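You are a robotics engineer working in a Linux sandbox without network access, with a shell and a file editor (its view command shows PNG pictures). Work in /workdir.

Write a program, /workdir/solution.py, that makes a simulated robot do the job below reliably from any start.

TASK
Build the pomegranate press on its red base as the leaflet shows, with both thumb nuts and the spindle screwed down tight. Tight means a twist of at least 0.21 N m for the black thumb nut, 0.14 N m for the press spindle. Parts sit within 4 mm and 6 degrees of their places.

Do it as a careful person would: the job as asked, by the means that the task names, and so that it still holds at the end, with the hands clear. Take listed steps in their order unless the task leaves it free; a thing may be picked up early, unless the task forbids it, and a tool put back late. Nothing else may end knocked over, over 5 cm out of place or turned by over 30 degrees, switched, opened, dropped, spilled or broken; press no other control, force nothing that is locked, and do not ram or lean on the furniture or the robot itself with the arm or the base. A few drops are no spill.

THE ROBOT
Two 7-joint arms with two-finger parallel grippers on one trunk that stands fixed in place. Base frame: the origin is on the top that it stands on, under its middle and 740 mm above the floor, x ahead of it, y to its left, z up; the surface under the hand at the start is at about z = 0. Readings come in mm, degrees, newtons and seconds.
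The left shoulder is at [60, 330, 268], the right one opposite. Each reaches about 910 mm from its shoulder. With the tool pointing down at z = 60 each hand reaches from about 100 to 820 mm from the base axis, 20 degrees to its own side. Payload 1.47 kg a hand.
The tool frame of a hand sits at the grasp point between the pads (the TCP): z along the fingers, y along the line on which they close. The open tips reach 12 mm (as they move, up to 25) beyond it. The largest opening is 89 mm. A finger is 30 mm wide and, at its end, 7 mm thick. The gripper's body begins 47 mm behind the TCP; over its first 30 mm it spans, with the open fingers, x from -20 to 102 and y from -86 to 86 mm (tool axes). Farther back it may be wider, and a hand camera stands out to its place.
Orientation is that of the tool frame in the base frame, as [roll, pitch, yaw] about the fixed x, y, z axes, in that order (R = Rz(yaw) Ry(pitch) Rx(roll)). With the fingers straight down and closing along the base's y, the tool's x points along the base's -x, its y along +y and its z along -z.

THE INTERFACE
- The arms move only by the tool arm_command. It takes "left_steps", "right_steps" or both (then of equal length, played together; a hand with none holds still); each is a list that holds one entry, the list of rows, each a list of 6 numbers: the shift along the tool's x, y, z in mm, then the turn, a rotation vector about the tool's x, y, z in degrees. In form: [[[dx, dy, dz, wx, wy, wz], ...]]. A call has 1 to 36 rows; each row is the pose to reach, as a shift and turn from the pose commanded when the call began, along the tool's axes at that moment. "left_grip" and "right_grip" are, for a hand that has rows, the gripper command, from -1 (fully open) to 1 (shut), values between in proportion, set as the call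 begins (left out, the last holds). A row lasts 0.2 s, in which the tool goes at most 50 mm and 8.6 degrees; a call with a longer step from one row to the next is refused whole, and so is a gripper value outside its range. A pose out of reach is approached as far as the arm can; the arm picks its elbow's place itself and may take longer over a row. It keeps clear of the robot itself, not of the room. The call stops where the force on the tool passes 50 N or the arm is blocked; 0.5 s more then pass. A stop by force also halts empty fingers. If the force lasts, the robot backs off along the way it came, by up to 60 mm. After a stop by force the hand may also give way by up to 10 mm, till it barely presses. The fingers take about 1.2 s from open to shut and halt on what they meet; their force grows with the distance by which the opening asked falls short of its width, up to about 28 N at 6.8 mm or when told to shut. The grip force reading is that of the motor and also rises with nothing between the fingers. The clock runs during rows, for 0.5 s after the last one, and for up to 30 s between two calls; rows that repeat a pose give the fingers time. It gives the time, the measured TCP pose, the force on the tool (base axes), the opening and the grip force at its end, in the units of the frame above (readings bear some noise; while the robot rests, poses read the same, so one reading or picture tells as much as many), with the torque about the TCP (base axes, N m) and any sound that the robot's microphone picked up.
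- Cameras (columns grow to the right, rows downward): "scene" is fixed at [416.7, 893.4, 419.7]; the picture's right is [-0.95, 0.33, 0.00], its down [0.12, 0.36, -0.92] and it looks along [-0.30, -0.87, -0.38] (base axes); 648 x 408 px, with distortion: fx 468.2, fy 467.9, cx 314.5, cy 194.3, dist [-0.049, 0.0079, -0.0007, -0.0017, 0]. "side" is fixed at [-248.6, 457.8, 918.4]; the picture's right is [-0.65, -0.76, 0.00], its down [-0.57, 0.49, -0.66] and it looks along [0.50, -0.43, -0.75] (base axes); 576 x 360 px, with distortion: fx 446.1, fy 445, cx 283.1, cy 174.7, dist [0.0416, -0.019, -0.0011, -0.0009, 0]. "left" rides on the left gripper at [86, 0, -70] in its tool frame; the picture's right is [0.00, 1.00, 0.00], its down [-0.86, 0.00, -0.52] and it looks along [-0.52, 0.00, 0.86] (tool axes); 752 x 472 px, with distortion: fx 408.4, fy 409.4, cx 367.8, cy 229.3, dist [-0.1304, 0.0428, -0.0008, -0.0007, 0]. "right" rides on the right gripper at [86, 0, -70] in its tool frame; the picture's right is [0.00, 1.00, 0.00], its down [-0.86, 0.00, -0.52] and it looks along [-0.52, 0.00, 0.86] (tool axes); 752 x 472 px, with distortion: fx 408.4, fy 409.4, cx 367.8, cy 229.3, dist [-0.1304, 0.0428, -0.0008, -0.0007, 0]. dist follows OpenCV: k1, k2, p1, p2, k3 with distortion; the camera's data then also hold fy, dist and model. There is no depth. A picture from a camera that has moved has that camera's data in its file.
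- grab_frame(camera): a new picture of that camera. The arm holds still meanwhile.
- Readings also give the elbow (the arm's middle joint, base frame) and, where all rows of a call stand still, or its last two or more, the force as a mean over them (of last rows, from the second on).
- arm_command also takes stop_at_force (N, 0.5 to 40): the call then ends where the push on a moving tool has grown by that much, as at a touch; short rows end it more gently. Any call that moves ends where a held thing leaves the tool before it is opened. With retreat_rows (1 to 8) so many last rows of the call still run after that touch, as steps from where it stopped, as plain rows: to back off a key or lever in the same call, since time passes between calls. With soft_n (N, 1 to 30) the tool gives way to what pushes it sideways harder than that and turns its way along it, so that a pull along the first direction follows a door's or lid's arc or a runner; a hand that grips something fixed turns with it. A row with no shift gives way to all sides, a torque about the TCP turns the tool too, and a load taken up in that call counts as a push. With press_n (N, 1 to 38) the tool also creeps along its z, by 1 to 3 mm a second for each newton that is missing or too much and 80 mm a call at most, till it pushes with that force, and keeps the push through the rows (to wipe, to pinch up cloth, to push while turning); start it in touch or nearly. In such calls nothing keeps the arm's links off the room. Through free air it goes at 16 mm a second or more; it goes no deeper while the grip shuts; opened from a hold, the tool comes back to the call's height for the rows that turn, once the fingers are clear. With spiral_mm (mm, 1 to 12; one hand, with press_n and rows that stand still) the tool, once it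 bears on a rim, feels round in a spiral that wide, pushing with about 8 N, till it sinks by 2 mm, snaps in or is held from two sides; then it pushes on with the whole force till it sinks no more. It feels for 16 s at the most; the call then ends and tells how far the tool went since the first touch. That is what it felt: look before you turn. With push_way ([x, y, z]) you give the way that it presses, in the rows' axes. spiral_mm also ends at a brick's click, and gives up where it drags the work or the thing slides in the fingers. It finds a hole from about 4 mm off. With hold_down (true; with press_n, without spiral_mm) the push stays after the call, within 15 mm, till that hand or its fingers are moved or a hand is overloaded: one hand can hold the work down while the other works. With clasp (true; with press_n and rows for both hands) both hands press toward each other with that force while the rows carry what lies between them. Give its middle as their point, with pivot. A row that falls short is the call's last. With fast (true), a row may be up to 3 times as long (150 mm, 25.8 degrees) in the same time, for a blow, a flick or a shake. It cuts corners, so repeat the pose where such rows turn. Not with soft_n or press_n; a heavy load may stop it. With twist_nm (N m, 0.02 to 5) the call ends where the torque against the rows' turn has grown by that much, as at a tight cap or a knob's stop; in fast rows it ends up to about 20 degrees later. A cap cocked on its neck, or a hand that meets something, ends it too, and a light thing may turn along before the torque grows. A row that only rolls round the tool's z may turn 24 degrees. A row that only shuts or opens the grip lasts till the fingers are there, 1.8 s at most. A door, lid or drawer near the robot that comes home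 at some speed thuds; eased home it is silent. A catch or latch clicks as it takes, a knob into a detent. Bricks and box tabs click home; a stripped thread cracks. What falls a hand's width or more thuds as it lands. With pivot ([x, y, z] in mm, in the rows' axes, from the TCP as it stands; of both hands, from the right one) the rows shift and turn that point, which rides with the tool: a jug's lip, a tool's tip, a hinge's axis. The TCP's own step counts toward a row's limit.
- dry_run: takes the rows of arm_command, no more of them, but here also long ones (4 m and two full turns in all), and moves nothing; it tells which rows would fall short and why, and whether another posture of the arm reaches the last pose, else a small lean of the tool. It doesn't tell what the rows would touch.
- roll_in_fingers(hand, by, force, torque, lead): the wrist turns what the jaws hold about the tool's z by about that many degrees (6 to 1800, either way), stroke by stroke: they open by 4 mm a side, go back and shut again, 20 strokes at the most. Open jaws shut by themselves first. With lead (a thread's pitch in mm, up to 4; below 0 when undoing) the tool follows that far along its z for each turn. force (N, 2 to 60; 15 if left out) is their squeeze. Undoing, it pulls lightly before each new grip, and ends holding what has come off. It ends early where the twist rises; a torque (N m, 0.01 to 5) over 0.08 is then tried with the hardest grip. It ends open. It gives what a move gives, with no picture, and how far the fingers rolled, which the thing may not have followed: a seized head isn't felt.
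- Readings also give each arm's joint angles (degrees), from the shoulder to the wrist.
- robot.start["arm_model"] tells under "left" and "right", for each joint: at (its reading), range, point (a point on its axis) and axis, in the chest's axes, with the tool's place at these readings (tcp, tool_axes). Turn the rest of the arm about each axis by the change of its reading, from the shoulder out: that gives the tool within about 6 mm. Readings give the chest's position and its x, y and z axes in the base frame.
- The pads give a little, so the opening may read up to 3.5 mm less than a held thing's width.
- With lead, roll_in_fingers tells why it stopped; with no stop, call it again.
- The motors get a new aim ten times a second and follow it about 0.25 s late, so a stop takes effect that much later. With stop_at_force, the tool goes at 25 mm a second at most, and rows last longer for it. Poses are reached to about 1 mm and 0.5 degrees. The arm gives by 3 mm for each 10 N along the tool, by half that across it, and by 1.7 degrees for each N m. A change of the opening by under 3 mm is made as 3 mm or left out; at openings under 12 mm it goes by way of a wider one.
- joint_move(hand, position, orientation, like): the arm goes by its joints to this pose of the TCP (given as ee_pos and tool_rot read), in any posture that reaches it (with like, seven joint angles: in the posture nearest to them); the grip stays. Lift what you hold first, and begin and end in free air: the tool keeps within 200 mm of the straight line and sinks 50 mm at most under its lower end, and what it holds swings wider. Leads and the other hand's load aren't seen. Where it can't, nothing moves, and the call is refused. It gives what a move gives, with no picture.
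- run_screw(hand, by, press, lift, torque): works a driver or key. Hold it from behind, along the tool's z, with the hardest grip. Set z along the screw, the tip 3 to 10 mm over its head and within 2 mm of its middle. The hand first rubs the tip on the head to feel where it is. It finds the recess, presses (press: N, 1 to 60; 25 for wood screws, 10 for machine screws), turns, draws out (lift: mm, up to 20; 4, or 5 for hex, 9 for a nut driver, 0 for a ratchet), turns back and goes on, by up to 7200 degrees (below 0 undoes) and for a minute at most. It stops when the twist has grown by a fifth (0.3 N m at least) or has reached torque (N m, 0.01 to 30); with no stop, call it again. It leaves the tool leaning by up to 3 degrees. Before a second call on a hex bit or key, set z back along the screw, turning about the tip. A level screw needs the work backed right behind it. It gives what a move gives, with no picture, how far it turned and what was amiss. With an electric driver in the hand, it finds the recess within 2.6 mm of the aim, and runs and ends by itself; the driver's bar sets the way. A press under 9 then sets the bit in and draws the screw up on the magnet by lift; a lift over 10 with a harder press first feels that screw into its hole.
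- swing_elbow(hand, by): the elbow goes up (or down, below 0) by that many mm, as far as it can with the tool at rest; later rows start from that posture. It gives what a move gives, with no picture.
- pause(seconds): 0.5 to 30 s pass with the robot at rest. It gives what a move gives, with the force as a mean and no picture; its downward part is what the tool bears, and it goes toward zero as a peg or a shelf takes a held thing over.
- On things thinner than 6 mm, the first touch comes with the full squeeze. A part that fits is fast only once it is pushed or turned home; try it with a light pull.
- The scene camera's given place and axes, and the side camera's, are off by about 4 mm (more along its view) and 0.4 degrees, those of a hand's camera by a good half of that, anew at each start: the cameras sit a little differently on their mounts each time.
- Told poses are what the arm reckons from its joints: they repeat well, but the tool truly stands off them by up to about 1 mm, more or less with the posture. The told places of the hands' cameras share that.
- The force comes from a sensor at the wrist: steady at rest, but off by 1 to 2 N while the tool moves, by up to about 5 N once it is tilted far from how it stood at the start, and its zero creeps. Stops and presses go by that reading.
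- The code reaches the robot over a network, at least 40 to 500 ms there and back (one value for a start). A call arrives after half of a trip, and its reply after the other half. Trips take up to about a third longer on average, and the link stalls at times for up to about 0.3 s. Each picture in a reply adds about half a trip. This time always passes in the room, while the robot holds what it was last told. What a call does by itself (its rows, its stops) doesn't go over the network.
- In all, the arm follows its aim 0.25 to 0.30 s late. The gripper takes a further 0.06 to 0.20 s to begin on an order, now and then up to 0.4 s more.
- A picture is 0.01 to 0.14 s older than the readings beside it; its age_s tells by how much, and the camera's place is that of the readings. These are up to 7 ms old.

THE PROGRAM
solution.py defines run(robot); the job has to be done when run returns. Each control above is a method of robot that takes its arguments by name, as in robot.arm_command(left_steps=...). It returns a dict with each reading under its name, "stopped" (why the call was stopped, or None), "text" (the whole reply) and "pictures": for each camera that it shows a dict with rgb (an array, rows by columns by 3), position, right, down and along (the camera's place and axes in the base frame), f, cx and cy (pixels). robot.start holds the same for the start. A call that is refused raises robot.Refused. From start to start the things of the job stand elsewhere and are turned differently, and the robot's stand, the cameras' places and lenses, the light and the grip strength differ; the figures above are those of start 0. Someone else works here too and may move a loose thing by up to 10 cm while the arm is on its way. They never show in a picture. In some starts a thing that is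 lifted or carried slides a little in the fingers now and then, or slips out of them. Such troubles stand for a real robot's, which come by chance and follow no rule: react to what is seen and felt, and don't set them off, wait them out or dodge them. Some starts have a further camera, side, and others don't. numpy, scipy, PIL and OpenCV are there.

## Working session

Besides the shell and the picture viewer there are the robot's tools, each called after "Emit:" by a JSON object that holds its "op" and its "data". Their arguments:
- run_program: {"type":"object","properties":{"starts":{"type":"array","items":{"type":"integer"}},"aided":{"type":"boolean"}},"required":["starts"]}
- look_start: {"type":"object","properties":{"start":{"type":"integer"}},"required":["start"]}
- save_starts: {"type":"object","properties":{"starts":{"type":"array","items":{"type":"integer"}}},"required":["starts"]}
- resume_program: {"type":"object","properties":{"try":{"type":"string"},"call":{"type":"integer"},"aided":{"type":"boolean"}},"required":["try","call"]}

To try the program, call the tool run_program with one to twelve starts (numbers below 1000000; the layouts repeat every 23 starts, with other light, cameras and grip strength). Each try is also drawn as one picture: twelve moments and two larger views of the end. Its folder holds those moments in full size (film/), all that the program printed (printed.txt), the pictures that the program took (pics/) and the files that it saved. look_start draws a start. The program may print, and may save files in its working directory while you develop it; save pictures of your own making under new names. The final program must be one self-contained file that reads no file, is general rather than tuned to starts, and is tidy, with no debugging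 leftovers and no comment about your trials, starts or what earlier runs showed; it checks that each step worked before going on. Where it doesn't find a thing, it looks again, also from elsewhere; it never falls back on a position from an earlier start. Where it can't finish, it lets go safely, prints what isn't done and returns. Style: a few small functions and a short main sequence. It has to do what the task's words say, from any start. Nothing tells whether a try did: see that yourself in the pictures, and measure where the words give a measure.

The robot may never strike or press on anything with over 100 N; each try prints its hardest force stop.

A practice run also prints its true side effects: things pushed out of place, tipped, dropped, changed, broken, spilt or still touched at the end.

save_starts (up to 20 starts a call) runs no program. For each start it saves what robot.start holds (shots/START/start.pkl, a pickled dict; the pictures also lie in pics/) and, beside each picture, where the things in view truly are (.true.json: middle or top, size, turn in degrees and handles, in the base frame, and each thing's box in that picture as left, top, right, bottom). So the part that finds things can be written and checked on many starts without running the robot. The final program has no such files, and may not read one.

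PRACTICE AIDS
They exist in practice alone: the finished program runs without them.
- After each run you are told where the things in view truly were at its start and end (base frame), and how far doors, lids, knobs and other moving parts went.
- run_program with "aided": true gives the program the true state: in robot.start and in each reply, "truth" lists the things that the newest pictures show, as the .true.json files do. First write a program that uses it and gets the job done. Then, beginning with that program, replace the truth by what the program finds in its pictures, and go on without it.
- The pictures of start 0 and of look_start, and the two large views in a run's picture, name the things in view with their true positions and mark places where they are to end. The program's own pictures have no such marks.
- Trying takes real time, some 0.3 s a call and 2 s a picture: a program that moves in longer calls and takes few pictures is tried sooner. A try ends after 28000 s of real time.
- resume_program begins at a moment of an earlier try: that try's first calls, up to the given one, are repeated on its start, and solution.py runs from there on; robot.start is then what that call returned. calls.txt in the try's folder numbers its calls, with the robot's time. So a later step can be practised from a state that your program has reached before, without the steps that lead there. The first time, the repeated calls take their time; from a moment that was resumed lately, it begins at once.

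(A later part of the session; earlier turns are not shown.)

```bash
cd /workdir && cat src/e_arm.py
```

```text
# ---------------------------------------------------------------- the arms

PARKED = {'left': pointing_down(165, 715, 330, 165), 'right': pointing_down(400, -520, 330, 60)}
CLEAR_HEIGHT, CLEAR_RADIUS = 290, 490


class Arm:
    def __init__(self, robot, side):
        self.robot, self.side, self.reading = robot, side, robot.start
        model, chest = robot.start['arm_model'][side], np.array(robot.start['chest position'])
        self.model_angles, self.model_tool = np.array(model['at']), np.array(model['tool_axes']).T
        self.model_points, self.model_tcp = model['point'] + chest, model['tcp'] + chest
        self.model_axes = model['axis'] / norm(model['axis'], axis=1)[:, None]
        self.shoulder, self.sense = self.model_points[0, :2], np.sign(self.model_axes[0, 2])
        self.aim, self.mount, self.wood, self.mishaps = self.pose, None, None, []

    def read(self, name):
        return self.reading[f'{self.side}_{name}']

    @property
    def pose(self):
        return pose(*self.read('ee_pos'), *self.read('tool_rot'))

    @property
    def wrist(self):
        """The last joint's angle; it grows as the hand screws something in."""
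        return self.sense * self.read('joint angles')[6]

    @property
    def force(self):
        return np.array(self.read('contact_force'))

    def mishaps_near(self, T):
        return sum(apart(T, P) < 45 and abs(wrap(heading(T) - heading(P))) < 40 for P in self.mishaps)

    def polar(self, T):
        x, y = T[:2, 3] - self.shoulder
        return np.hypot(x, y), np.degrees(np.arctan2(y, x))

    def forward(self, angles):
        """The tool's place and rotation, and a point on and the direction of each joint's axis."""
        R, shift, points, axes = np.eye(3), np.zeros(3), [], []
        turns = Rotation.from_rotvec(self.model_axes * (angles - self.model_angles)[:, None], degrees=True).as_matrix()
        for point, axis, turn in zip(self.model_points, self.model_axes, turns):
            points.append(R @ point + shift)
            axes.append(R @ axis)
            shift, R = R @ (point - turn @ point) + shift, R @ turn
        return R @ self.model_tcp + shift, R @ self.model_tool, np.array(points), np.array(axes)

    def angles_for(self, T):
        """Joint angles for a hand pose with the elbow straight up, or None."""
        bearing = self.polar(T @ WRIST)[1]
        angles = np.array([self.sense * bearing, -20, 0, 120, 0, 70, self.sense * wrap(bearing - heading(T) + 180)])
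        for _ in range(25):
            tcp, R, points, axes = self.forward(angles)
            error = np.r_[(T[:3, 3] - tcp) / 300, Rotation.from_matrix(T[:3, :3] @ R.T).as_rotvec()]
            if norm(error) < 1e-3:
                return np.r_[angles[:6], wrap(angles[6])]
            J = np.vstack([np.cross(axes, tcp - points).T / 300, axes.T]) * (1, 1, 0, 1, 1, 1, 1)
            step = np.degrees(J.T @ np.linalg.solve(J @ J.T + 1e-4 * np.eye(6), error))
            angles += step * min(1, 25 / abs(step).max())
        return None

    def slack(self, T):
        """How many degrees the joints have to spare at a hand pose; below 0 if it is out of reach."""
        q = self.angles_for(T)
        if q is None:
            return -99
        return min(4 * (181 - q[3]), q[3] - 25, 100 - abs(q[4]), q[5] - 12, 160 - q[5], 165 - abs(q[6]))

    def rows(self, path):
        return {f'{self.side}_steps': [[to_row(inv(self.aim) @ T).tolist() for T in path]]}

    def call(self, control, **arguments):
        try:
            return control(**arguments)
        except self.robot.Refused as refusal:
            raise Trouble(f'a move was refused: {refusal}') from None

    def can_follow(self, path):
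        outline = path[::-1 - len(path) // 36][::-1]
        return 'fall short' not in self.call(self.robot.dry_run, **self.rows(outline))['text']

    def follow(self, path, **options):
        """Goes through the poses and tells whether it got to the last one."""
        for i in range(0, len(path), 36):
            self.reading = self.call(self.robot.arm_command, **self.rows(path[i:i + 36]), **options)
            self.aim = path[i:i + 36][-1]
            if self.reading['stopped'] or 'out of reach' in self.reading['text']:
                self.aim = self.pose
                return False
        return True

    def move(self, T, step=35, **options):
        start, row = self.aim, to_row(inv(self.aim) @ T)
        n = int(max(norm(row[:3]) / step, norm(row[3:]) / 8)) + 1
        arrived = self.follow([between(start, T, (k + 1) / n) for k in range(n)], **options)
        if "row's line" in (self.reading['stopped'] or '') and norm(row[:3]) > 2:
            self.aim = between(start, T, to_row(inv(start) @ self.pose)[:3] @ row[:3] / (row[:3] @ row[:3]))
        return arrived

    def roll(self, angle, step, **options):
        n = int(np.ceil(abs(angle) / step))
        return self.follow([self.aim @ pose(yaw=angle * (k + 1) / n) for k in range(n)], **options)

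    def arcs(self, T):
        """Some ways round the shoulder to a hand pose that leans as the hand does now."""
        start, end = np.array([*self.polar(self.aim), self.aim[2, 3], 0]), np.array([*self.polar(T), T[2, 3], 0])
        twist = wrap(heading(T) - heading(self.aim)) - (end[1] - start[1])
        angles = self.angles_for(T)
        end[3] = twist + 360 * round((self.wrist - (0 if angles is None else self.sense * angles[6]) - twist) / 360)
        middle = (start + end)[:3] / 2
        radii = (380, 190) if min(self.aim[0, 3], T[0, 3]) < 0 else (380,)      # the trunk may be in the way
        for stops in [], [(*middle, 0)], [(*middle, end[3])], *([(r, *start[1:]), (r, *end[1:])] for r in radii):
            path = []
            for a, b in zip([start, *stops], [*stops, end]):
                radial, bearing, up, turn = np.subtract(b, a)
                length = norm([radial, np.radians(bearing) * max(a[0], b[0]), up])
                n = int(max(abs(bearing + turn) / 8, length / 35)) + 1
                for r, bearing, z, turn in np.linspace(a, b, n + 1)[1:]:
                    path.append(pose(yaw=bearing - start[1] + turn) @ self.aim)
                    path[-1][:3, 3] = *(self.shoulder + direction(bearing) * r), z
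            yield path

    def swing(self, T, obstacles):
        """Goes round the shoulder to a hand pose, by the way that leaves most room."""
        if norm(self.aim[2, :3] - T[2, :3]) > .2:
            self.move(pointing_down(*self.aim[:3, 3], heading(self.aim)))
        boxes = hand_boxes(self.read('grip_width'))
        ways = sorted(self.arcs(T), key=lambda way: -min(min(self.slack(P), clearance(P, boxes, obstacles), 12)
                                                         for P in way))
        return self.follow(next(filter(self.can_follow, ways), ways[0])) and self.move(T)

    def drawn_in(self, T):
        """A hand pose made so high and near the shoulder that a swing from there passes over everything."""
        radius, bearing = max(self.polar(T), self.polar(T @ WRIST))
        return pose(*direction(bearing) * min(0, CLEAR_RADIUS - radius), max(0, CLEAR_HEIGHT - T[2, 3])) @ T

    def is_at(self, T):
        return norm(to_row(inv(self.aim) @ T)) < 3

    def move_joints(self, T):
        angles = self.angles_for(T)
        like = {} if angles is None else {'like': np.r_[angles[:6], angles[6].clip(-170, 170)].tolist()}
        turn = Rotation.from_matrix(T[:3, :3]).as_euler('xyz', degrees=True)
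        try:
            self.reading = self.robot.joint_move(hand=self.side, position=T[:3, 3].tolist(),
                                                 orientation=turn.tolist(), **like)
            self.aim = self.pose if self.reading['stopped'] else T
        except self.robot.Refused:
            self.swing(T, np.zeros((0, 3)))

    def jump(self, T):
        """Takes the empty hand from one pose high above the table to another."""
        if self.is_at(T):
            return
        for go, P in (self.move, self.drawn_in(self.aim)), (self.move_joints, self.drawn_in(T)), (self.move, T):
            if not self.is_at(P):
                go(P)
            if norm(self.pose[:3, 3] - P[:3, 3]) > 15:
                raise Trouble(f'the {self.side} arm did not get where it was sent')

    def grip(self, opening):
        self.follow([self.aim], **{f'{self.side}_grip': float(np.clip(1 - 2 * opening / 89, -1, 1))})

    def settle(self):
        """In free air, draws the assumed aim toward where the hand has come to rest."""
        self.aim = between(self.aim, self.pose, .5)

    def look(self):
        """Lets the arm settle and takes a picture. The first must show the open fingers over the table."""
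        self.reading = self.robot.pause(seconds=.5)
        self.settle()
        picture, opening = self.robot.grab_frame(camera=self.side)['pictures'][self.side], self.read('grip_width')
        if self.mount is None:
            self.mount = camera_mount(picture, opening)
        view = View(picture, self.pose, self.mount, opening)
        if self.wood is None:
            self.wood = view.table_colour()
        view.wood = self.wood
        return view
```

```bash
cd /workdir && cat src/f_bench.py
```

```text
# ---------------------------------------------------------------- the bench

SURVEY = {'right': [(220, 0, 150), (420, 0, 130), (230, -200, 150), (380, -300, 90)],
          'left': [(220, 130, 180), (420, 150, 180), (350, 370, 180)]}
BEHIND = {'right': (-20, -160, -10), 'left': (-20, 160, 10)}
SURVEY_SHIFTS = [(0, 0), (45, 40), (-30, -45)]
SEARCH_ORDER = [BRIDGE, CROSSBAR, SPOUT, BASKET, BLACK, BRASS, PLUNGER, NUT, SPINDLE, BEAKER]
ACROSS, ASLANT = (90, -90, 60, -60), (45, -45, 135, -135)
TRUNK = np.vstack([post(0, 0, 58, 0, 80), post(35, 0, 42, 0, 115), post(0, 0, 30, 0, 500),
                   *(post(-.19 * z, 0, 30, z, z + 60) for z in range(120, 660, 60))])


class Bench:
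    """The two arms and what is known to stand on the table."""

    def __init__(self, robot):
        self.arms = [Arm(robot, 'right'), Arm(robot, 'left')]
        self.todo, self.base, self.built, self.loose = list(STEPS), None, [], []
        self.first_views, self.homes = [], []       # the first pictures, and the loose things as they showed there
        self.inspector = None                       # the arm that measured the press last
        self.leaflet_foot, self.leaflet_sides, self.wall = 0, [-280, 260], None

    def other(self, arm):
        return self.arms[arm is self.arms[0]]

    def arms_for(self, T):
        """The arms that can work at a place without reaching up to the other's column or round the trunk."""
        return [arm for arm in self.arms if self.other(arm).polar(T)[0] > (270 if T[0, 3] > 0 else arm.polar(T)[0])]

    def use(self, arm):
        """Sends the other arm out of the way."""
        self.other(arm).jump(PARKED[self.other(arm).side])

    def things(self):
        return [self.base, *self.built, *self.loose]

    def parts(self, shape):
        return [thing for thing in self.loose if thing.shape is shape]

    def needed(self, shape):
        return sum(step.shape is shape for step in self.todo)

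    def seat(self, step):
        return self.base.pose @ pose(step.along, 0, step.seat)

    def obstacles(self, arm):
        """Points that this arm has to keep clear of."""
        leaflet = [(self.leaflet_foot + .72 * z, self.base.pose[1, 3] + aside, z + 5)
                   for z in range(0, 270, 15) for aside in np.linspace(*self.leaflet_sides, 28)]
        wall = [(self.wall, y, z) for y in range(-600, 700, 50) for z in range(50, 650, 50)]
        columns = [post(*arm.shoulder, 60, 0, 330), post(*self.other(arm).shoulder, 145, 0, 700)]
        return np.vstack([TRUNK, leaflet, wall, *columns, *map(surface, self.things())])

    def move_press(self, shift):
        for thing in [self.base, *self.built]:
            thing.pose = shift @ thing.pose

    def check_press(self, views):
        """Refines where the press is, by its crossbar once that is on, and tells whether it is still about there."""
        mark = next((thing for thing in self.built if thing.shape is CROSSBAR), self.base)
        T, quality = fit_placed(views, mark.shape, mark.pose, [thing for thing in self.built if thing is not mark])
        if quality > SEEN:
            self.move_press(T @ inv(mark.pose))
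        return quality > SEEN

    def find_press(self, views):
        found = find(views, BASE, 1, [])
        if not found:
            raise Trouble('the base is not in sight')
        poses = [pose(*found[0].pose[:2, 3], yaw=heading(found[0].pose) + yaw) for yaw in (0, 180)]
        self.base = self.base or Thing(BASE, poses[0])
        self.move_press(min(poses, key=lambda T: abs(wrap(heading(T) - heading(self.base.pose)))) @ inv(self.base.pose))

    def note_leaflet(self):
        """The leaflet leans on the wall from behind the things beyond the base, and ends short of those beside it."""
        self.leaflet_foot = max(self.leaflet_foot, self.base.pose[0, 3] + 135)
        for thing in self.loose:
            far, aside = surface(thing)[:, 0].max(), (thing.middle - self.base.pose)[1, 3]
            if abs(aside) < 190:
                self.leaflet_foot = max(self.leaflet_foot, far + (2 if thing.stray else 20))
            elif thing.stray and far > self.leaflet_foot + 20:
                side = int(aside > 0)
                self.leaflet_sides[side] = min(self.leaflet_sides[side], aside - 20 * np.sign(aside), key=abs)
        self.wall = self.wall or self.leaflet_foot + 190
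        self.leaflet_foot = min(self.leaflet_foot, self.wall - 150)

    def survey(self, repeats):
        """Looks over the table, from other places when repeated, and finds the base and the upright parts."""
        dx, dy = SURVEY_SHIFTS[repeats % len(SURVEY_SHIFTS)]
        self.inspector, views = None, []
        for arm in self.arms[::-1]:
            self.use(arm)
            first, *others = [(x + dx, y + dy, yaw) for x, y, yaw in SURVEY[arm.side]]
            for x, y, yaw in first, BEHIND[arm.side], *others:
                arm.jump(pointing_down(x, y, 300, yaw, 25))
                views.append(arm.look())
        if not (self.base and self.check_press(views)):
            self.find_press(views)
        self.loose = [thing for thing in self.parts(CROWN) if fit_resting(views, CROWN, thing.pose, [])[1] > SEEN]
        for shape in filter(self.needed, SEARCH_ORDER):
            self.loose += find(views, shape, self.needed(shape), self.things())
        self.loose += find(views, CROWN, 2 - len(self.parts(CROWN)), self.things())
        self.note_leaflet()
        return views

    def take_stock(self):
        """Notes how everything stands before anything is touched."""
        for repeats in range(len(SURVEY_SHIFTS)):
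            with suppress(Trouble):
                self.first_views = self.survey(repeats)
                self.homes = [replace(thing) for thing in self.loose]
                if all(len(self.parts(step.shape)) == self.needed(step.shape) for step in self.todo):
                    return

    def has_moved(self, thing):
        return not any(home.shape is thing.shape and apart(home.pose, thing.pose) < 6 for home in self.homes)

    def unlike(self, shape):
        """The known things that a stray part of this shape cannot be."""
        return self.built + [thing for thing in self.loose
                             if thing.shape is not shape and not (thing.shape is CROWN and self.has_moved(thing))]

    def is_worth_a_look(self, spot):
        """Whether a spot is clear of the robot's own trunk and columns, and short of the next workplace."""
        place = spot[:2, 3]
        columns = min(norm(place - arm.shoulder * (1, 1.15)) for arm in self.arms)
        return norm(place) > 75 and columns > 110 and place[1] < self.base.pose[1, 3] + 420

    def look_round(self, spot):
        """Pictures of a spot from up to three sides."""
        poses = [pointing_down(*spot[:2, 3], 300, yaw) @ pose(x=70) for yaw in range(0, 360, 30)]
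        within_reach = {arm: [T for T in poses if arm.slack(T) > 5 and clearance(T, hand_boxes(89), obstacles) > 10]
                        for arm, obstacles in zip(self.arms, map(self.obstacles, self.arms))}
        arm, views = max(self.arms, key=lambda arm: len(within_reach[arm]) - arm.polar(spot)[0] / 100), []
        self.use(arm)
        for T in within_reach[arm][::(len(within_reach[arm]) + 2) // 3 or 1]:
            arm.jump(T)
            views.append(arm.look())
        return views

    def examine(self, shape, spots):
        """Looks closely at the spots until a part of this shape shows clearly, and notes the likeliest one."""
        best, part = SURE, None
        for spot in spots:
            views = self.look_round(spot)
            if views:
                T, quality = fit_dropped(views, shape, spot, [self.base, *self.unlike(shape)])
                thing = Thing(shape, T, stray=True)
                inner = .7 * surface(thing) + .3 * thing.middle[:3, 3]
                new = max(novelty(views, self.first_views, shape, inner[None], []).mean(), .7 * (apart(T, spot) < 4))
                best, part = max((best, part), (quality + .4 * (new - .45), thing), key=lambda pair: pair[0])
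            if best > SURE + .1:
                break
        if part:
            self.loose = [thing for thing in self.loose if apart(thing.middle, part.middle) > 20] + [part]
            self.note_leaflet()
        return part

    def seek(self, shape, views):
        """Unless all parts of this shape are where they began, finds one that has strayed, however it lies."""
        moved = list(filter(self.has_moved, self.parts(shape)))
        if len(self.parts(shape)) - len(moved) < self.needed(shape):
            spots = [*(part.pose for part in moved), *changed_spots(views, self.first_views, shape, self.unlike(shape))]
            if not self.examine(shape, list(filter(self.is_worth_a_look, spots))[:3 + len(moved)]):
                self.loose = [thing for thing in self.loose if thing not in moved]

    def bare_sites(self, arm, shape, attitude):
        """Poses for a part on the table itself, far from everything, the parts' tray and rest included."""
        boards = [post(*home.pose[:2, 3], 70, 0, 10) for home in self.homes if home.shape.stands_at]
        points = np.vstack([self.obstacles(arm), post(*self.base.pose[:2, 3], 40, 0, 20), *boards])
        places = [pose(x, y, 5) for x in range(160, int(self.leaflet_foot), 40) for y in range(-240, 281, 40)]
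        places = [place for place in places if arm in self.arms_for(place)]
        places.sort(key=lambda place: -norm(points[:, :2] - place[:2, 3], axis=1).min())
        sites = [place @ pose(yaw=yaw) @ shape.lying(attitude) for place in places[:3] for yaw in range(0, 360, 20)]
        return [site for site in sites if clearance(site, shape.box, points) > 8]

    def holders(self):
        """Points on the pegs and holders in which parts stood."""
        return np.vstack([np.zeros((0, 3))] + [surface(home).clip(None, (1e4, 1e4, 40)) for home in self.homes
                                               if home.shape.stands_at and home.shape not in BARS])

    def look_at_press(self, arm, yaws):
        self.use(arm)
        poses = [pointing_down(*self.base.pose[:2, 3], 300, heading(self.base.pose) + yaw, 8) for yaw in yaws]
        arm.jump(max(poses, key=lambda T: min(arm.slack(T), 10)))
        return arm.look()

    def inspect(self, arm):
        """Measures the press with the hand that is to work on it."""
        self.use(arm)
        if self.inspector is not arm and not self.check_press([self.look_at_press(arm, ACROSS)]):
            raise Trouble('the press is not where it was')
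        self.inspector = arm
```

```bash
cd /workdir && cat src/g_job.py
```

```text
# ---------------------------------------------------------------- planning a grasp

def carry_height(grasp):
    return max(230 + grasp[2, 3], 255)


@dataclass
class Plan:
    score: float
    arm: Arm
    step: Step
    grasp: np.ndarray               # the hand's pose in the part's frame
    site: np.ndarray                # the pose that the part is to have, in the frame of the press's base


def is_handy(T, boxes):
    """Whether a hand pose points well down, closes about level and keeps the hand off the table."""
    lowest = T[2, 3] + (boxes.reshape(-1, 3, 2) * T[2, :3, None]).min(2).sum(1).min()
    return T[2, 2] < -.4 and abs(T[2, 1]) < .45 and lowest > 1


def roomiest(arm, poses, width, play, obstacles, top, wrist=None):
    """The score and index of the hand pose with most room that the arm can reach, also from the height top."""
    shut, opened, best = hand_boxes(width), hand_boxes(width + play), (-np.inf, None)
    rooms = [(clearance(T, opened, obstacles), k) for k, T in enumerate(poses) if is_handy(T, shut)]
    for room, k in sorted(rooms, reverse=True):
        if room <= max(best[0], -8):
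            break
        slack = min(arm.slack(at_height(poses[k], z)) for z in np.linspace(poses[k][2, 3], top, 3))
        if slack > 0:
            off = 0 if wrist is None else abs(arm.sense * arm.angles_for(poses[k])[6] - wrist)
            best = max(best, (room + .4 * min(0, slack - 15) - .2 * off - 6 * arm.mishaps_near(poses[k]), k))
    return best


def fitting_plans(bench, step, part, arm):
    """Ways for this arm to take the part straight to its seat."""
    obstacles = bench.obstacles(arm)
    sites = [pose(step.along, 0, step.seat, yaw=yaw) for yaw in range(0, 360, 180 if step.shape in BARS else 10)]
    for lean, shift, up in product(step.leans, step.shifts, (0, 4.5, 7) if part.stray and step.shape in BARS else (0,)):
        grasps = [pointing_down(shift, 0, step.grip_height + up, yaw, lean) @ inv(pads(step.width))
                  for yaw in step.yaws or range(0, 360, 10)]
        top = carry_height(grasps[0])
        for group in [[grasp] for grasp in grasps] if step.yaws else [grasps]:
            taking, k = roomiest(arm, [part.pose @ grasp for grasp in group], step.width, step.play, obstacles, top)
            if k is None:
                continue
            poses = [bench.base.pose @ site @ group[k] for site in sites]
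            placing, i = roomiest(arm, poses, step.width, 10, obstacles, top, -130 if step.pitch else None)
            if step.pitch:
                placing = min(placing, *(clearance(T, hand_boxes(step.width), obstacles) for T in poses[::2]))
            if i is not None:
                awkward = .1 * abs(lean) + .15 * abs(shift) + .6 * up - (arm is bench.inspector)
                yield Plan(min(taking, placing + 8) - awkward, arm, step, group[k], sites[i])


def any_grasps(step):
    """Grasps with any lean, also beside the part's axis or past its end, each with a score for its hold."""
    shape, boxes = step.shape, hand_boxes(step.width + 3)
    low, high = next(solid[2:4] for solid in shape.cylinders + shape.slabs if solid[2] < step.grip_height < solid[3])
    axis, offs, past = np.outer(np.arange(low + 2, high - 1), (0, 0, 1)), (-4, 0, 4, 8, 12), 3
    if shape is CROSSBAR:
        axis, offs, past = segment((-ROD, 0, high / 2), (ROD, 0, high / 2), 1)[:, :3], range(-60, 61, 20), 6
    corners = apply(pose(yaw=-step.yaws[0] if step.yaws else 0), shape.corners)
    for lean, off, z in product(range(-170, 181, 10), offs, np.linspace(low - past, high + past, 8)):
        pad = pointing_down(off * np.sign(lean or 1), 0, z, 0, lean)
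        aside, _, depth = apply(inv(pad), axis).T
        hold, grasp = sum((abs(aside) < 14) & (depth > -20) & (depth < 9)), pad @ inv(pads(step.width))
        if hold >= min(5, len(axis)) and clearance(grasp, boxes, corners) > 1:
            yield grasp, min(hold, 14) / 2 - abs(z - (low + high) / 2) / 10 - abs(off) / 20 - 7


def righting_sites(bench, step, arm):
    """Where a part may be set upright, or else tipped or upside down, each as a score and the poses to choose from.

    A tipped part must leave room for a new grasp from its top.
    The spindle cannot stand on the table, so it goes loosely into its hole.
    """
    if step.shape is SPINDLE:
        return [(0, [at_height(bench.seat(step), step.rest) @ pose(yaw=yaw) for yaw in range(0, 360, 20)])]
    obstacles, middle = bench.obstacles(arm), step.shape.height / 2
    anew = np.array([pointing_down(0, 0, middle + 5, yaw, lean) for yaw in (0, 180) for lean in (-45, 45)])
    ways = [(-20, [site for site in bench.bare_sites(arm, step.shape, pose(pitch=tip))
                   if roomiest(arm, raised(site, 20) @ anew, step.width, step.play, obstacles, CLEAR_HEIGHT)[0] > 2])
            for tip in (90, -90)]
    tips = {0: 0, 180: -32, **({30: -3, -30: -3} if step.shape in SQUAT else {})}
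    ways += [(score, bench.bare_sites(arm, step.shape, pose(pitch=tip))) for tip, score in tips.items()]
    return [(score, sites) for score, sites in ways if sites]


def righting_plans(bench, step, part, arm):
    """Ways for this arm to set a fallen part down where there is room, upright if one turn of the hand can do that."""
    obstacles, best, options = np.vstack([bench.obstacles(arm), bench.holders()]), -np.inf, []
    ends = (pose(), step.shape.flip) if step.shape in REVERSIBLE else (pose(),)
    spins = np.array([end @ pose(yaw=yaw) for end in ends for yaw in step.yaws or range(0, 360, 15)])
    for (grasp, hold), (score, sites) in product(any_grasps(step), righting_sites(bench, step, arm)):
        slant = 1 + max((part.pose @ spins @ grasp)[:, 2, 2].min(), (sites[0] @ grasp)[2, 2])
        if slant < .6:
            options.append((score + hold - 10 * slant, grasp, sites))
    for merit, grasp, sites in sorted(options, key=lambda option: -option[0]):
        if merit + 6 <= best:
            break
        taking, k = roomiest(arm, part.pose @ spins @ grasp, step.width, step.play, obstacles, CLEAR_HEIGHT)
        taking = min(taking, 3 * taking)
        if merit + taking > best:
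            placing, i = roomiest(arm, sites @ grasp, step.width, 10, obstacles, CLEAR_HEIGHT)
            if i is not None:
                best, site = max(best, merit + min(taking, placing, 6)), sites[i] @ inv(spins[k])
                interim = replace(step, pitch=0, seat=site[2, 3])
                if step.shape is not SPINDLE:
                    interim.entry, interim.onto = interim.seat, None
                yield Plan(merit + min(taking, placing, 6), arm, interim, spins[k] @ grasp, inv(bench.base.pose) @ site)


def best_plan(bench, step, part):
    arms = bench.arms_for(part.pose)
    plans = [plan for arm in arms for plan in fitting_plans(bench, step, part, arm)]
    good_enough = 1 if tilt(part.pose) > 10 else -2
    if part.stray and step.shape is not BRIDGE and all(plan.score < good_enough for plan in plans):
        holds = [step, *(replace(step, grip_height=height, width=width) for height, width in step.spare)]
        plans += [plan for arm, hold in product(arms, holds) for plan in righting_plans(bench, hold, part, arm)]
    if not plans:
        raise Trouble('there is no room for the hand')
    return max(plans, key=lambda plan: plan.score)


# ---------------------------------------------------------------- handling one part

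class Job:
    """One go at fitting a part to the press, or at righting one that has fallen."""

    def __init__(self, bench, step):
        if not bench.parts(step.shape):
            raise Trouble('it is not in sight')
        self.part = min(bench.parts(step.shape), key=lambda part: (not part.stray, apart(part.pose, bench.seat(step))))
        bench.loose.remove(self.part)
        plan = best_plan(bench, step, self.part)
        self.bench, self.arm, self.step, self.grasp, self.site = bench, plan.arm, plan.step, plan.grasp, plan.site
        self.righting = plan.step is not step
        self.top = CLEAR_HEIGHT if self.righting else carry_height(self.grasp)
        self.held = None            # the part's pose in the tool frame while it is gripped
        self.place = None           # the pose that it is to have, as seen from above
        self.idle = None            # the force reading while the part hangs free
        self.landed = False         # whether it may be sitting in its place

    @property
    def level(self):
        """The height of the held part's underside."""
        return (self.arm.pose @ self.held)[2, 3]

    @property
    def slant(self):
        return tilt(self.arm.pose @ self.held)

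    @property
    def swivel(self):
        """How far the part has tipped in the fingers."""
        return tilt(self.grasp @ self.held)

    def goal(self, z):
        """The hand pose that has the part straight over its place, with its underside at height z."""
        return at_height(self.place, z) @ inv(self.held)

    def gripping(self):
        return abs(self.arm.read('grip_width') - self.step.width) < 4.5

    def measure(self):
        """Looks how the part lies in the fingers now, and returns the view."""
        view = self.arm.look()
        if not self.gripping():
            raise Trouble('it is not in the fingers')
        T, quality = fit_held(view, self.step.shape, view.hand @ self.held, view.hand @ pads(self.step.width))
        if quality < SEEN:
            raise Trouble('it has shifted in the fingers')
        self.held = inv(view.hand) @ T
        return view

    def take(self):
        """Comes down over the part, looking again at each stage, and grips it."""
        arm, part, step = self.arm, self.part, self.step
        arm.jump(at_height(part.pose @ self.grasp, self.top))
        arm.grip(step.width + step.play)
        overhang = surface(part)[:, 2].max() - (part.pose @ self.grasp @ pads(step.width))[2, 3]
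        for above in max(overhang, 0) + 55, 28, 0:
            if not arm.move(raised(part.pose @ self.grasp, above), stop_at_force=7):
                short = (arm.pose - part.pose @ self.grasp)[2, 3]
                if short > 4:
                    raise Trouble('something is in the way of the hand')
                self.grasp = inv(part.pose) @ raised(part.pose, short + 2.5) @ self.grasp
            T, quality = fit_resting([arm.look()], step.shape, part.pose, self.bench.things())
            if quality < SEEN - .1 * (tilt(T) > 10):
                raise Trouble('it is not where it was')
            part.pose = T
        arm.move(part.pose @ self.grasp)
        arm.grip(0)
        if not self.gripping():
            raise Trouble('the fingers missed it')
        self.held = inv(self.grasp)

    def sidestep(self):
        """The shift that lets hand and part rise with most room, for they may be under the arm's own shoulder."""
        arm, obstacles = self.arm, self.bench.obstacles(self.arm)
        shoulder = np.vstack([obstacles, post(*arm.shoulder, 90, 50, 350)])
        box, boxes = self.step.shape.box, hand_boxes(self.step.width)

        def room(shift):
            way = [at_height(shift @ arm.aim, z) for z in np.linspace(arm.aim[2, 3] + 30, self.top, 6)]
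            return min(min(clearance(T @ self.held, box, shoulder), clearance(T, boxes, obstacles), arm.slack(T), 10)
                       for T in way) - norm(shift[:3, 3]) / 20

        return max([pose()] + [pose(*direction(a) * d) for a in range(0, 360, 45) for d in (25, 50)], key=room)

    def lift(self):
        arm = self.arm
        if not (arm.move(raised(arm.aim, 6 if self.step.shape in BARS else 35), step=10)
                and arm.move(raised(self.sidestep() @ arm.aim, 30)) and arm.move(at_height(arm.aim, self.top))):
            raise Trouble('lifting it was stopped')
        self.measure()
        if self.swivel > 10 or inv(self.held)[2, 3] > self.grasp[2, 3] + 4.5 and not self.righting:
            raise Trouble('it has slid in the fingers')

    def carry(self):
        """Takes the part over its seat and measures, in one picture, both it and what it goes onto."""
        arm, bench, onto = self.arm, self.bench, self.step.onto
        self.place = at_height(bench.base.pose @ self.site, 0)
        if not arm.swing(at_height(self.place @ self.grasp, self.top), bench.obstacles(arm)):
            raise Trouble('carrying it was stopped')
        view = self.measure()
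        if self.swivel > 10:
            raise Trouble('it has tipped in the fingers')
        if onto:
            guess = next((thing.pose for thing in bench.things() if thing.shape is onto), self.place)
            others = [thing for thing in bench.built if thing.shape is not onto]
            T, quality = fit_placed([view], onto, guess, [Thing(self.step.shape, view.hand @ self.held), *others])
            if quality > SEEN:
                self.place = pose(*T[:2, 3], yaw=heading(self.place) + heading(T) - heading(guess))
            elif not self.righting:
                raise Trouble('the press is not where it was')

    def align(self):
        """Brings the part upright and centred just above its entry."""
        for _ in range(3):
            if not self.arm.move(self.goal(self.step.entry + 10), stop_at_force=7):
                raise Trouble('something is in the way over the press')
            self.measure()
            off = to_row(inv(at_height(self.place, self.level)) @ self.arm.pose @ self.held)
            if norm(off[:2]) < 1 and norm(off[3:]) < .8:
                break
        self.idle = self.arm.force
        self.arm.move(self.goal(self.step.entry + 4), stop_at_force=7)

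    def upright(self, z):
        """Like goal, but over the spot where the part is now."""
        return pose(*(self.arm.aim @ self.held - self.place)[:2, 3]) @ self.goal(z)

    def give_way(self):
        """Tells whether a rod or wall pushes the part sideways, and if so moves it off that and toward the middle."""
        push = (self.arm.force - self.idle)[:2]
        if norm(push) > 1.5:
            self.arm.move(pose(*(.45 * push).clip(-2, 2)) @ self.arm.aim)
        return norm(push) > 1.5

    def feel_round(self):
        """Slides the part in a small spiral, pressing it lightly on the edge that it has met."""
        self.arm.move(self.upright(self.level + 1))
        middle = raised(self.arm.aim, -1.7)
        self.arm.follow([pose(*direction(45 * k) * (.8 + .065 * k), -.025 * k) @ middle for k in range(36)],
                        stop_at_force=7)
        if not self.give_way():
            self.arm.move(middle)
            self.give_way()

    def swing_in(self, z, side):
        """Levels a bar that is on one rod only at height z, swinging its high end across the other rod meanwhile."""
        T = self.arm.aim @ self.held
        end = pose(x=-ROD * np.sign(T[2, 0]))
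        pivot = (T @ end)[:3, 3]
        tipped = pose(*pivot, yaw=heading(self.place) - heading(T)) @ pose(*-pivot) @ T @ end
        level = pose(*pivot[:2], z, yaw=heading(self.place))
        path = [between(tipped, level, share) @ pose(yaw=side * (1.6 * share - .8)) for share in np.linspace(0, 1, 12)]
        self.arm.follow([P @ inv(self.held @ end) for P in path[:1] + path], stop_at_force=5)
        self.arm.move(level @ inv(self.held @ end), stop_at_force=5)
        self.give_way()

    def enter(self, z):
        """Lowers the part past an edge to height z. A bar that catches at one end tips rather than pushes back."""
        bar = self.step.shape in BARS
        for attempt in range(7):
            if not self.arm.move(self.upright(z), stop_at_force=5) or bar:
                self.give_way()
                self.measure()
            if bar and self.slant > 1.3:
                self.swing_in(z, (-1) ** attempt)
            elif self.level > z + 2:
                self.feel_round()
            else:
                return True
        return False

    def set_down(self):
        """Lowers the part the rest of the way, yielding if it binds, and tells whether it rests at its height."""
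        arm, rest = self.arm, self.step.rest
        for _ in range(4):
            if self.level > rest + 20:
                arm.move(raised(arm.aim, rest + 5 - self.level), stop_at_force=10)
            if arm.move(raised(arm.aim, rest - 7 - self.level), stop_at_force=5):
                return False
            if abs(self.level - rest) < 2.2:
                return True
            arm.move(raised(arm.aim, 1.5))
            self.give_way()
            self.measure()
        return False

    def insert(self):
        """Puts the part onto its rods or into its hole. The rods have further edges a little below their tips."""
        step = self.step
        stages = sorted({max(step.entry - depth, step.rest + 3) for depth in (6, 13)}, reverse=True)
        for _ in range(4):
            self.align()
            if all(map(self.enter, stages)) and self.set_down() and (not step.pitch or self.start_thread()):
                return
            if not self.arm.move(raised(self.arm.aim, step.entry + 10 - self.level), stop_at_force=20):
                raise Trouble('it is stuck part way')
        raise Trouble('it does not go into its place')

    def turn_about_part(self, angle, **options):
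        centre = pose(*(self.arm.aim @ self.held)[:2, 3])
        turns = np.linspace(0, angle, int(abs(angle) / 8) + 2)[1:]
        return self.arm.follow([centre @ pose(yaw=-a) @ inv(centre) @ self.arm.aim for a in turns], **options)

    def start_thread(self):
        """Gives the first turn under a light push, and tells whether the thread then holds against a pull."""
        arm, start = self.arm, self.arm.wrist
        downward = arm.pose[:3, :3].T @ (0, 0, -1)
        self.turn_about_part(100 - start, press_n=4, push_way=downward.tolist(), twist_nm=.2)
        arm.aim = at_height(arm.aim, arm.pose[2, 3] - 2.5)
        pressed = arm.pose[2, 3]
        arm.move(raised(arm.aim, 6), step=2)
        if arm.pose[2, 3] - pressed < 1.5:
            return arm.move(raised(arm.aim, -3.5))
        arm.move(raised(arm.aim, 5))
        self.turn_about_part(start - arm.wrist)
        return False

    def regrip(self, z):
        """Takes a new, upright grip half a turn back, and returns the torque sensor's zero."""
        arm = self.arm
        arm.grip(self.step.width + 14)
        arm.roll(-180, 22.5)
        arm.settle()
        self.held = inv(self.grasp)
        arm.move(pointing_down(*self.place[:2, 3], z + self.grasp[2, 3], heading(arm.aim)))
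        zero = arm.read('ft_torque')[2]
        arm.grip(0)
        if not self.gripping():
            raise Trouble('the fingers lost it on its thread')
        return zero

    def wrench(self, zero):
        """Turns on in small steps while the twist lasts, and tells whether it has reached the step's torque."""
        arm, twists = self.arm, [0]
        while arm.wrist < 155 and (len(twists) < 5 or max(twists[-3:]) > .08):
            arm.roll(3 if twists[-1] < .17 else 1.5, 3)
            twists.append(arm.read('ft_torque')[2] - zero)
            if twists[-1] > self.step.torque:
                return True
        return False

    def screw_down(self):
        arm, step = self.arm, self.step
        turned, zero, tight = 220, 0, False
        while not tight:
            if turned > 2 * THREAD_TURN:
                raise Trouble('it does not come tight')
            if arm.wrist > 20:
                zero = self.regrip(max(step.seat, step.rest - step.pitch * turned / 360))
            start, far = arm.wrist, turned < THREAD_TURN - 500
            if not arm.roll(max(90 - start, 30), 22.5 if far else 5, twist_nm=.2 if far else .1):
                if not arm.reading['stopped']:
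                    raise Trouble('the hand cannot turn it there')
                tight = self.wrench(zero)
            turned += max(arm.wrist - start, 30)
        if turned < THREAD_TURN - 700:
            raise Trouble('it binds before it is down')

    def release(self):
        """Lets go and takes the hand straight up."""
        arm = self.arm
        if self.held is not None:
            self.part.pose, self.held = arm.pose @ self.held, None
            arm.grip(self.step.width + (6 if self.step.shape is PLUNGER else 10))
        if arm.aim[2, 3] < CLEAR_HEIGHT - 3:
            arm.move(raised(arm.aim, 30), step=15)
            arm.move(at_height(arm.aim, max(arm.aim[2, 3], CLEAR_HEIGHT)))
        arm.grip(89)

    def put_back(self):
        """After trouble, returns the part, if it is still held and comes free, to where it was taken from."""
        arm, origin = self.arm, self.part.pose
        arm.mishaps.append(arm.pose)
        if self.held is not None and self.gripping():
            back = origin @ (inv(self.held) if self.swivel < 15 else self.grasp)
            arm.move(at_height(arm.aim, self.top), stop_at_force=20)
            if not arm.reading['stopped']:
                arm.swing(at_height(origin @ self.grasp, self.top), self.bench.obstacles(arm))
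                for above in 50, -3:
                    if self.gripping():
                        arm.move(raised(back, above), stop_at_force=7)
        self.release()

    def run(self):
        self.bench.inspect(self.arm)
        self.take()
        self.lift()
        self.carry()
        self.landed = not (self.righting or self.step.pitch)
        if self.step.entry > self.step.seat:
            self.insert()
        else:
            self.align()
            self.arm.move(self.goal(self.step.seat - 12), stop_at_force=4)
        if self.step.pitch:
            self.screw_down()
            self.landed = True
        self.release()

    def check(self):
        """Looks whether the part has stayed in its place, and then counts it as part of the press."""
        bench, step = self.bench, self.step
        guess = pose(*bench.seat(step)[:3, 3], yaw=heading(self.part.pose))
        for yaws in ACROSS, ASLANT:
            view = bench.look_at_press(self.arm, yaws)
            self.part.pose, quality = fit_placed([view], step.shape, guess, bench.things())
            if quality > SEEN and apart(self.part.pose, guess) < 3.5:
                bench.built.append(self.part)
                bench.inspector = self.arm if yaws is ACROSS and bench.check_press([view]) else None
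                return True
        return False


# ---------------------------------------------------------------- the main sequence

def fit_part(bench, step):
    """Fits one part, looking over the whole table again whenever something goes wrong."""
    job, troubles, in_doubt = None, Counter(), False
    for _ in range(12):
        try:
            if in_doubt or not bench.parts(step.shape):
                views = bench.survey(max(0, troubles.total() - 1))
                if job and job.landed and len(bench.parts(step.shape)) < bench.needed(step.shape) and job.check():
                    return True
                bench.seek(step.shape, views)
            job, in_doubt = Job(bench, step), False
            job.run()
            if job.landed and job.check():
                return True
            if job.landed or not bench.examine(step.shape, [job.part.pose]):
                raise Trouble('it is not where it was set down')
        except (Trouble, ValueError) as trouble:    # a fit that breaks down raises ValueError
            print(f'{step.shape.name}: {trouble}')
            troubles[str(trouble)] += 1
            in_doubt = True
            if job:
                with suppress(Trouble):
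                    job.put_back()
            if troubles[str(trouble)] == 4:
                break
    return False


def run(robot):
    bench = Bench(robot)
    bench.take_stock()
    while bench.todo and fit_part(bench, bench.todo[0]):
        print(f'{bench.todo.pop(0).shape.name}: in place')
    for arm in bench.arms:
        with suppress(Trouble):
            arm.jump(PARKED[arm.side])
    print('Not done: ' + ', '.join(step.shape.name for step in bench.todo) if bench.todo else 'The press is built.')
```

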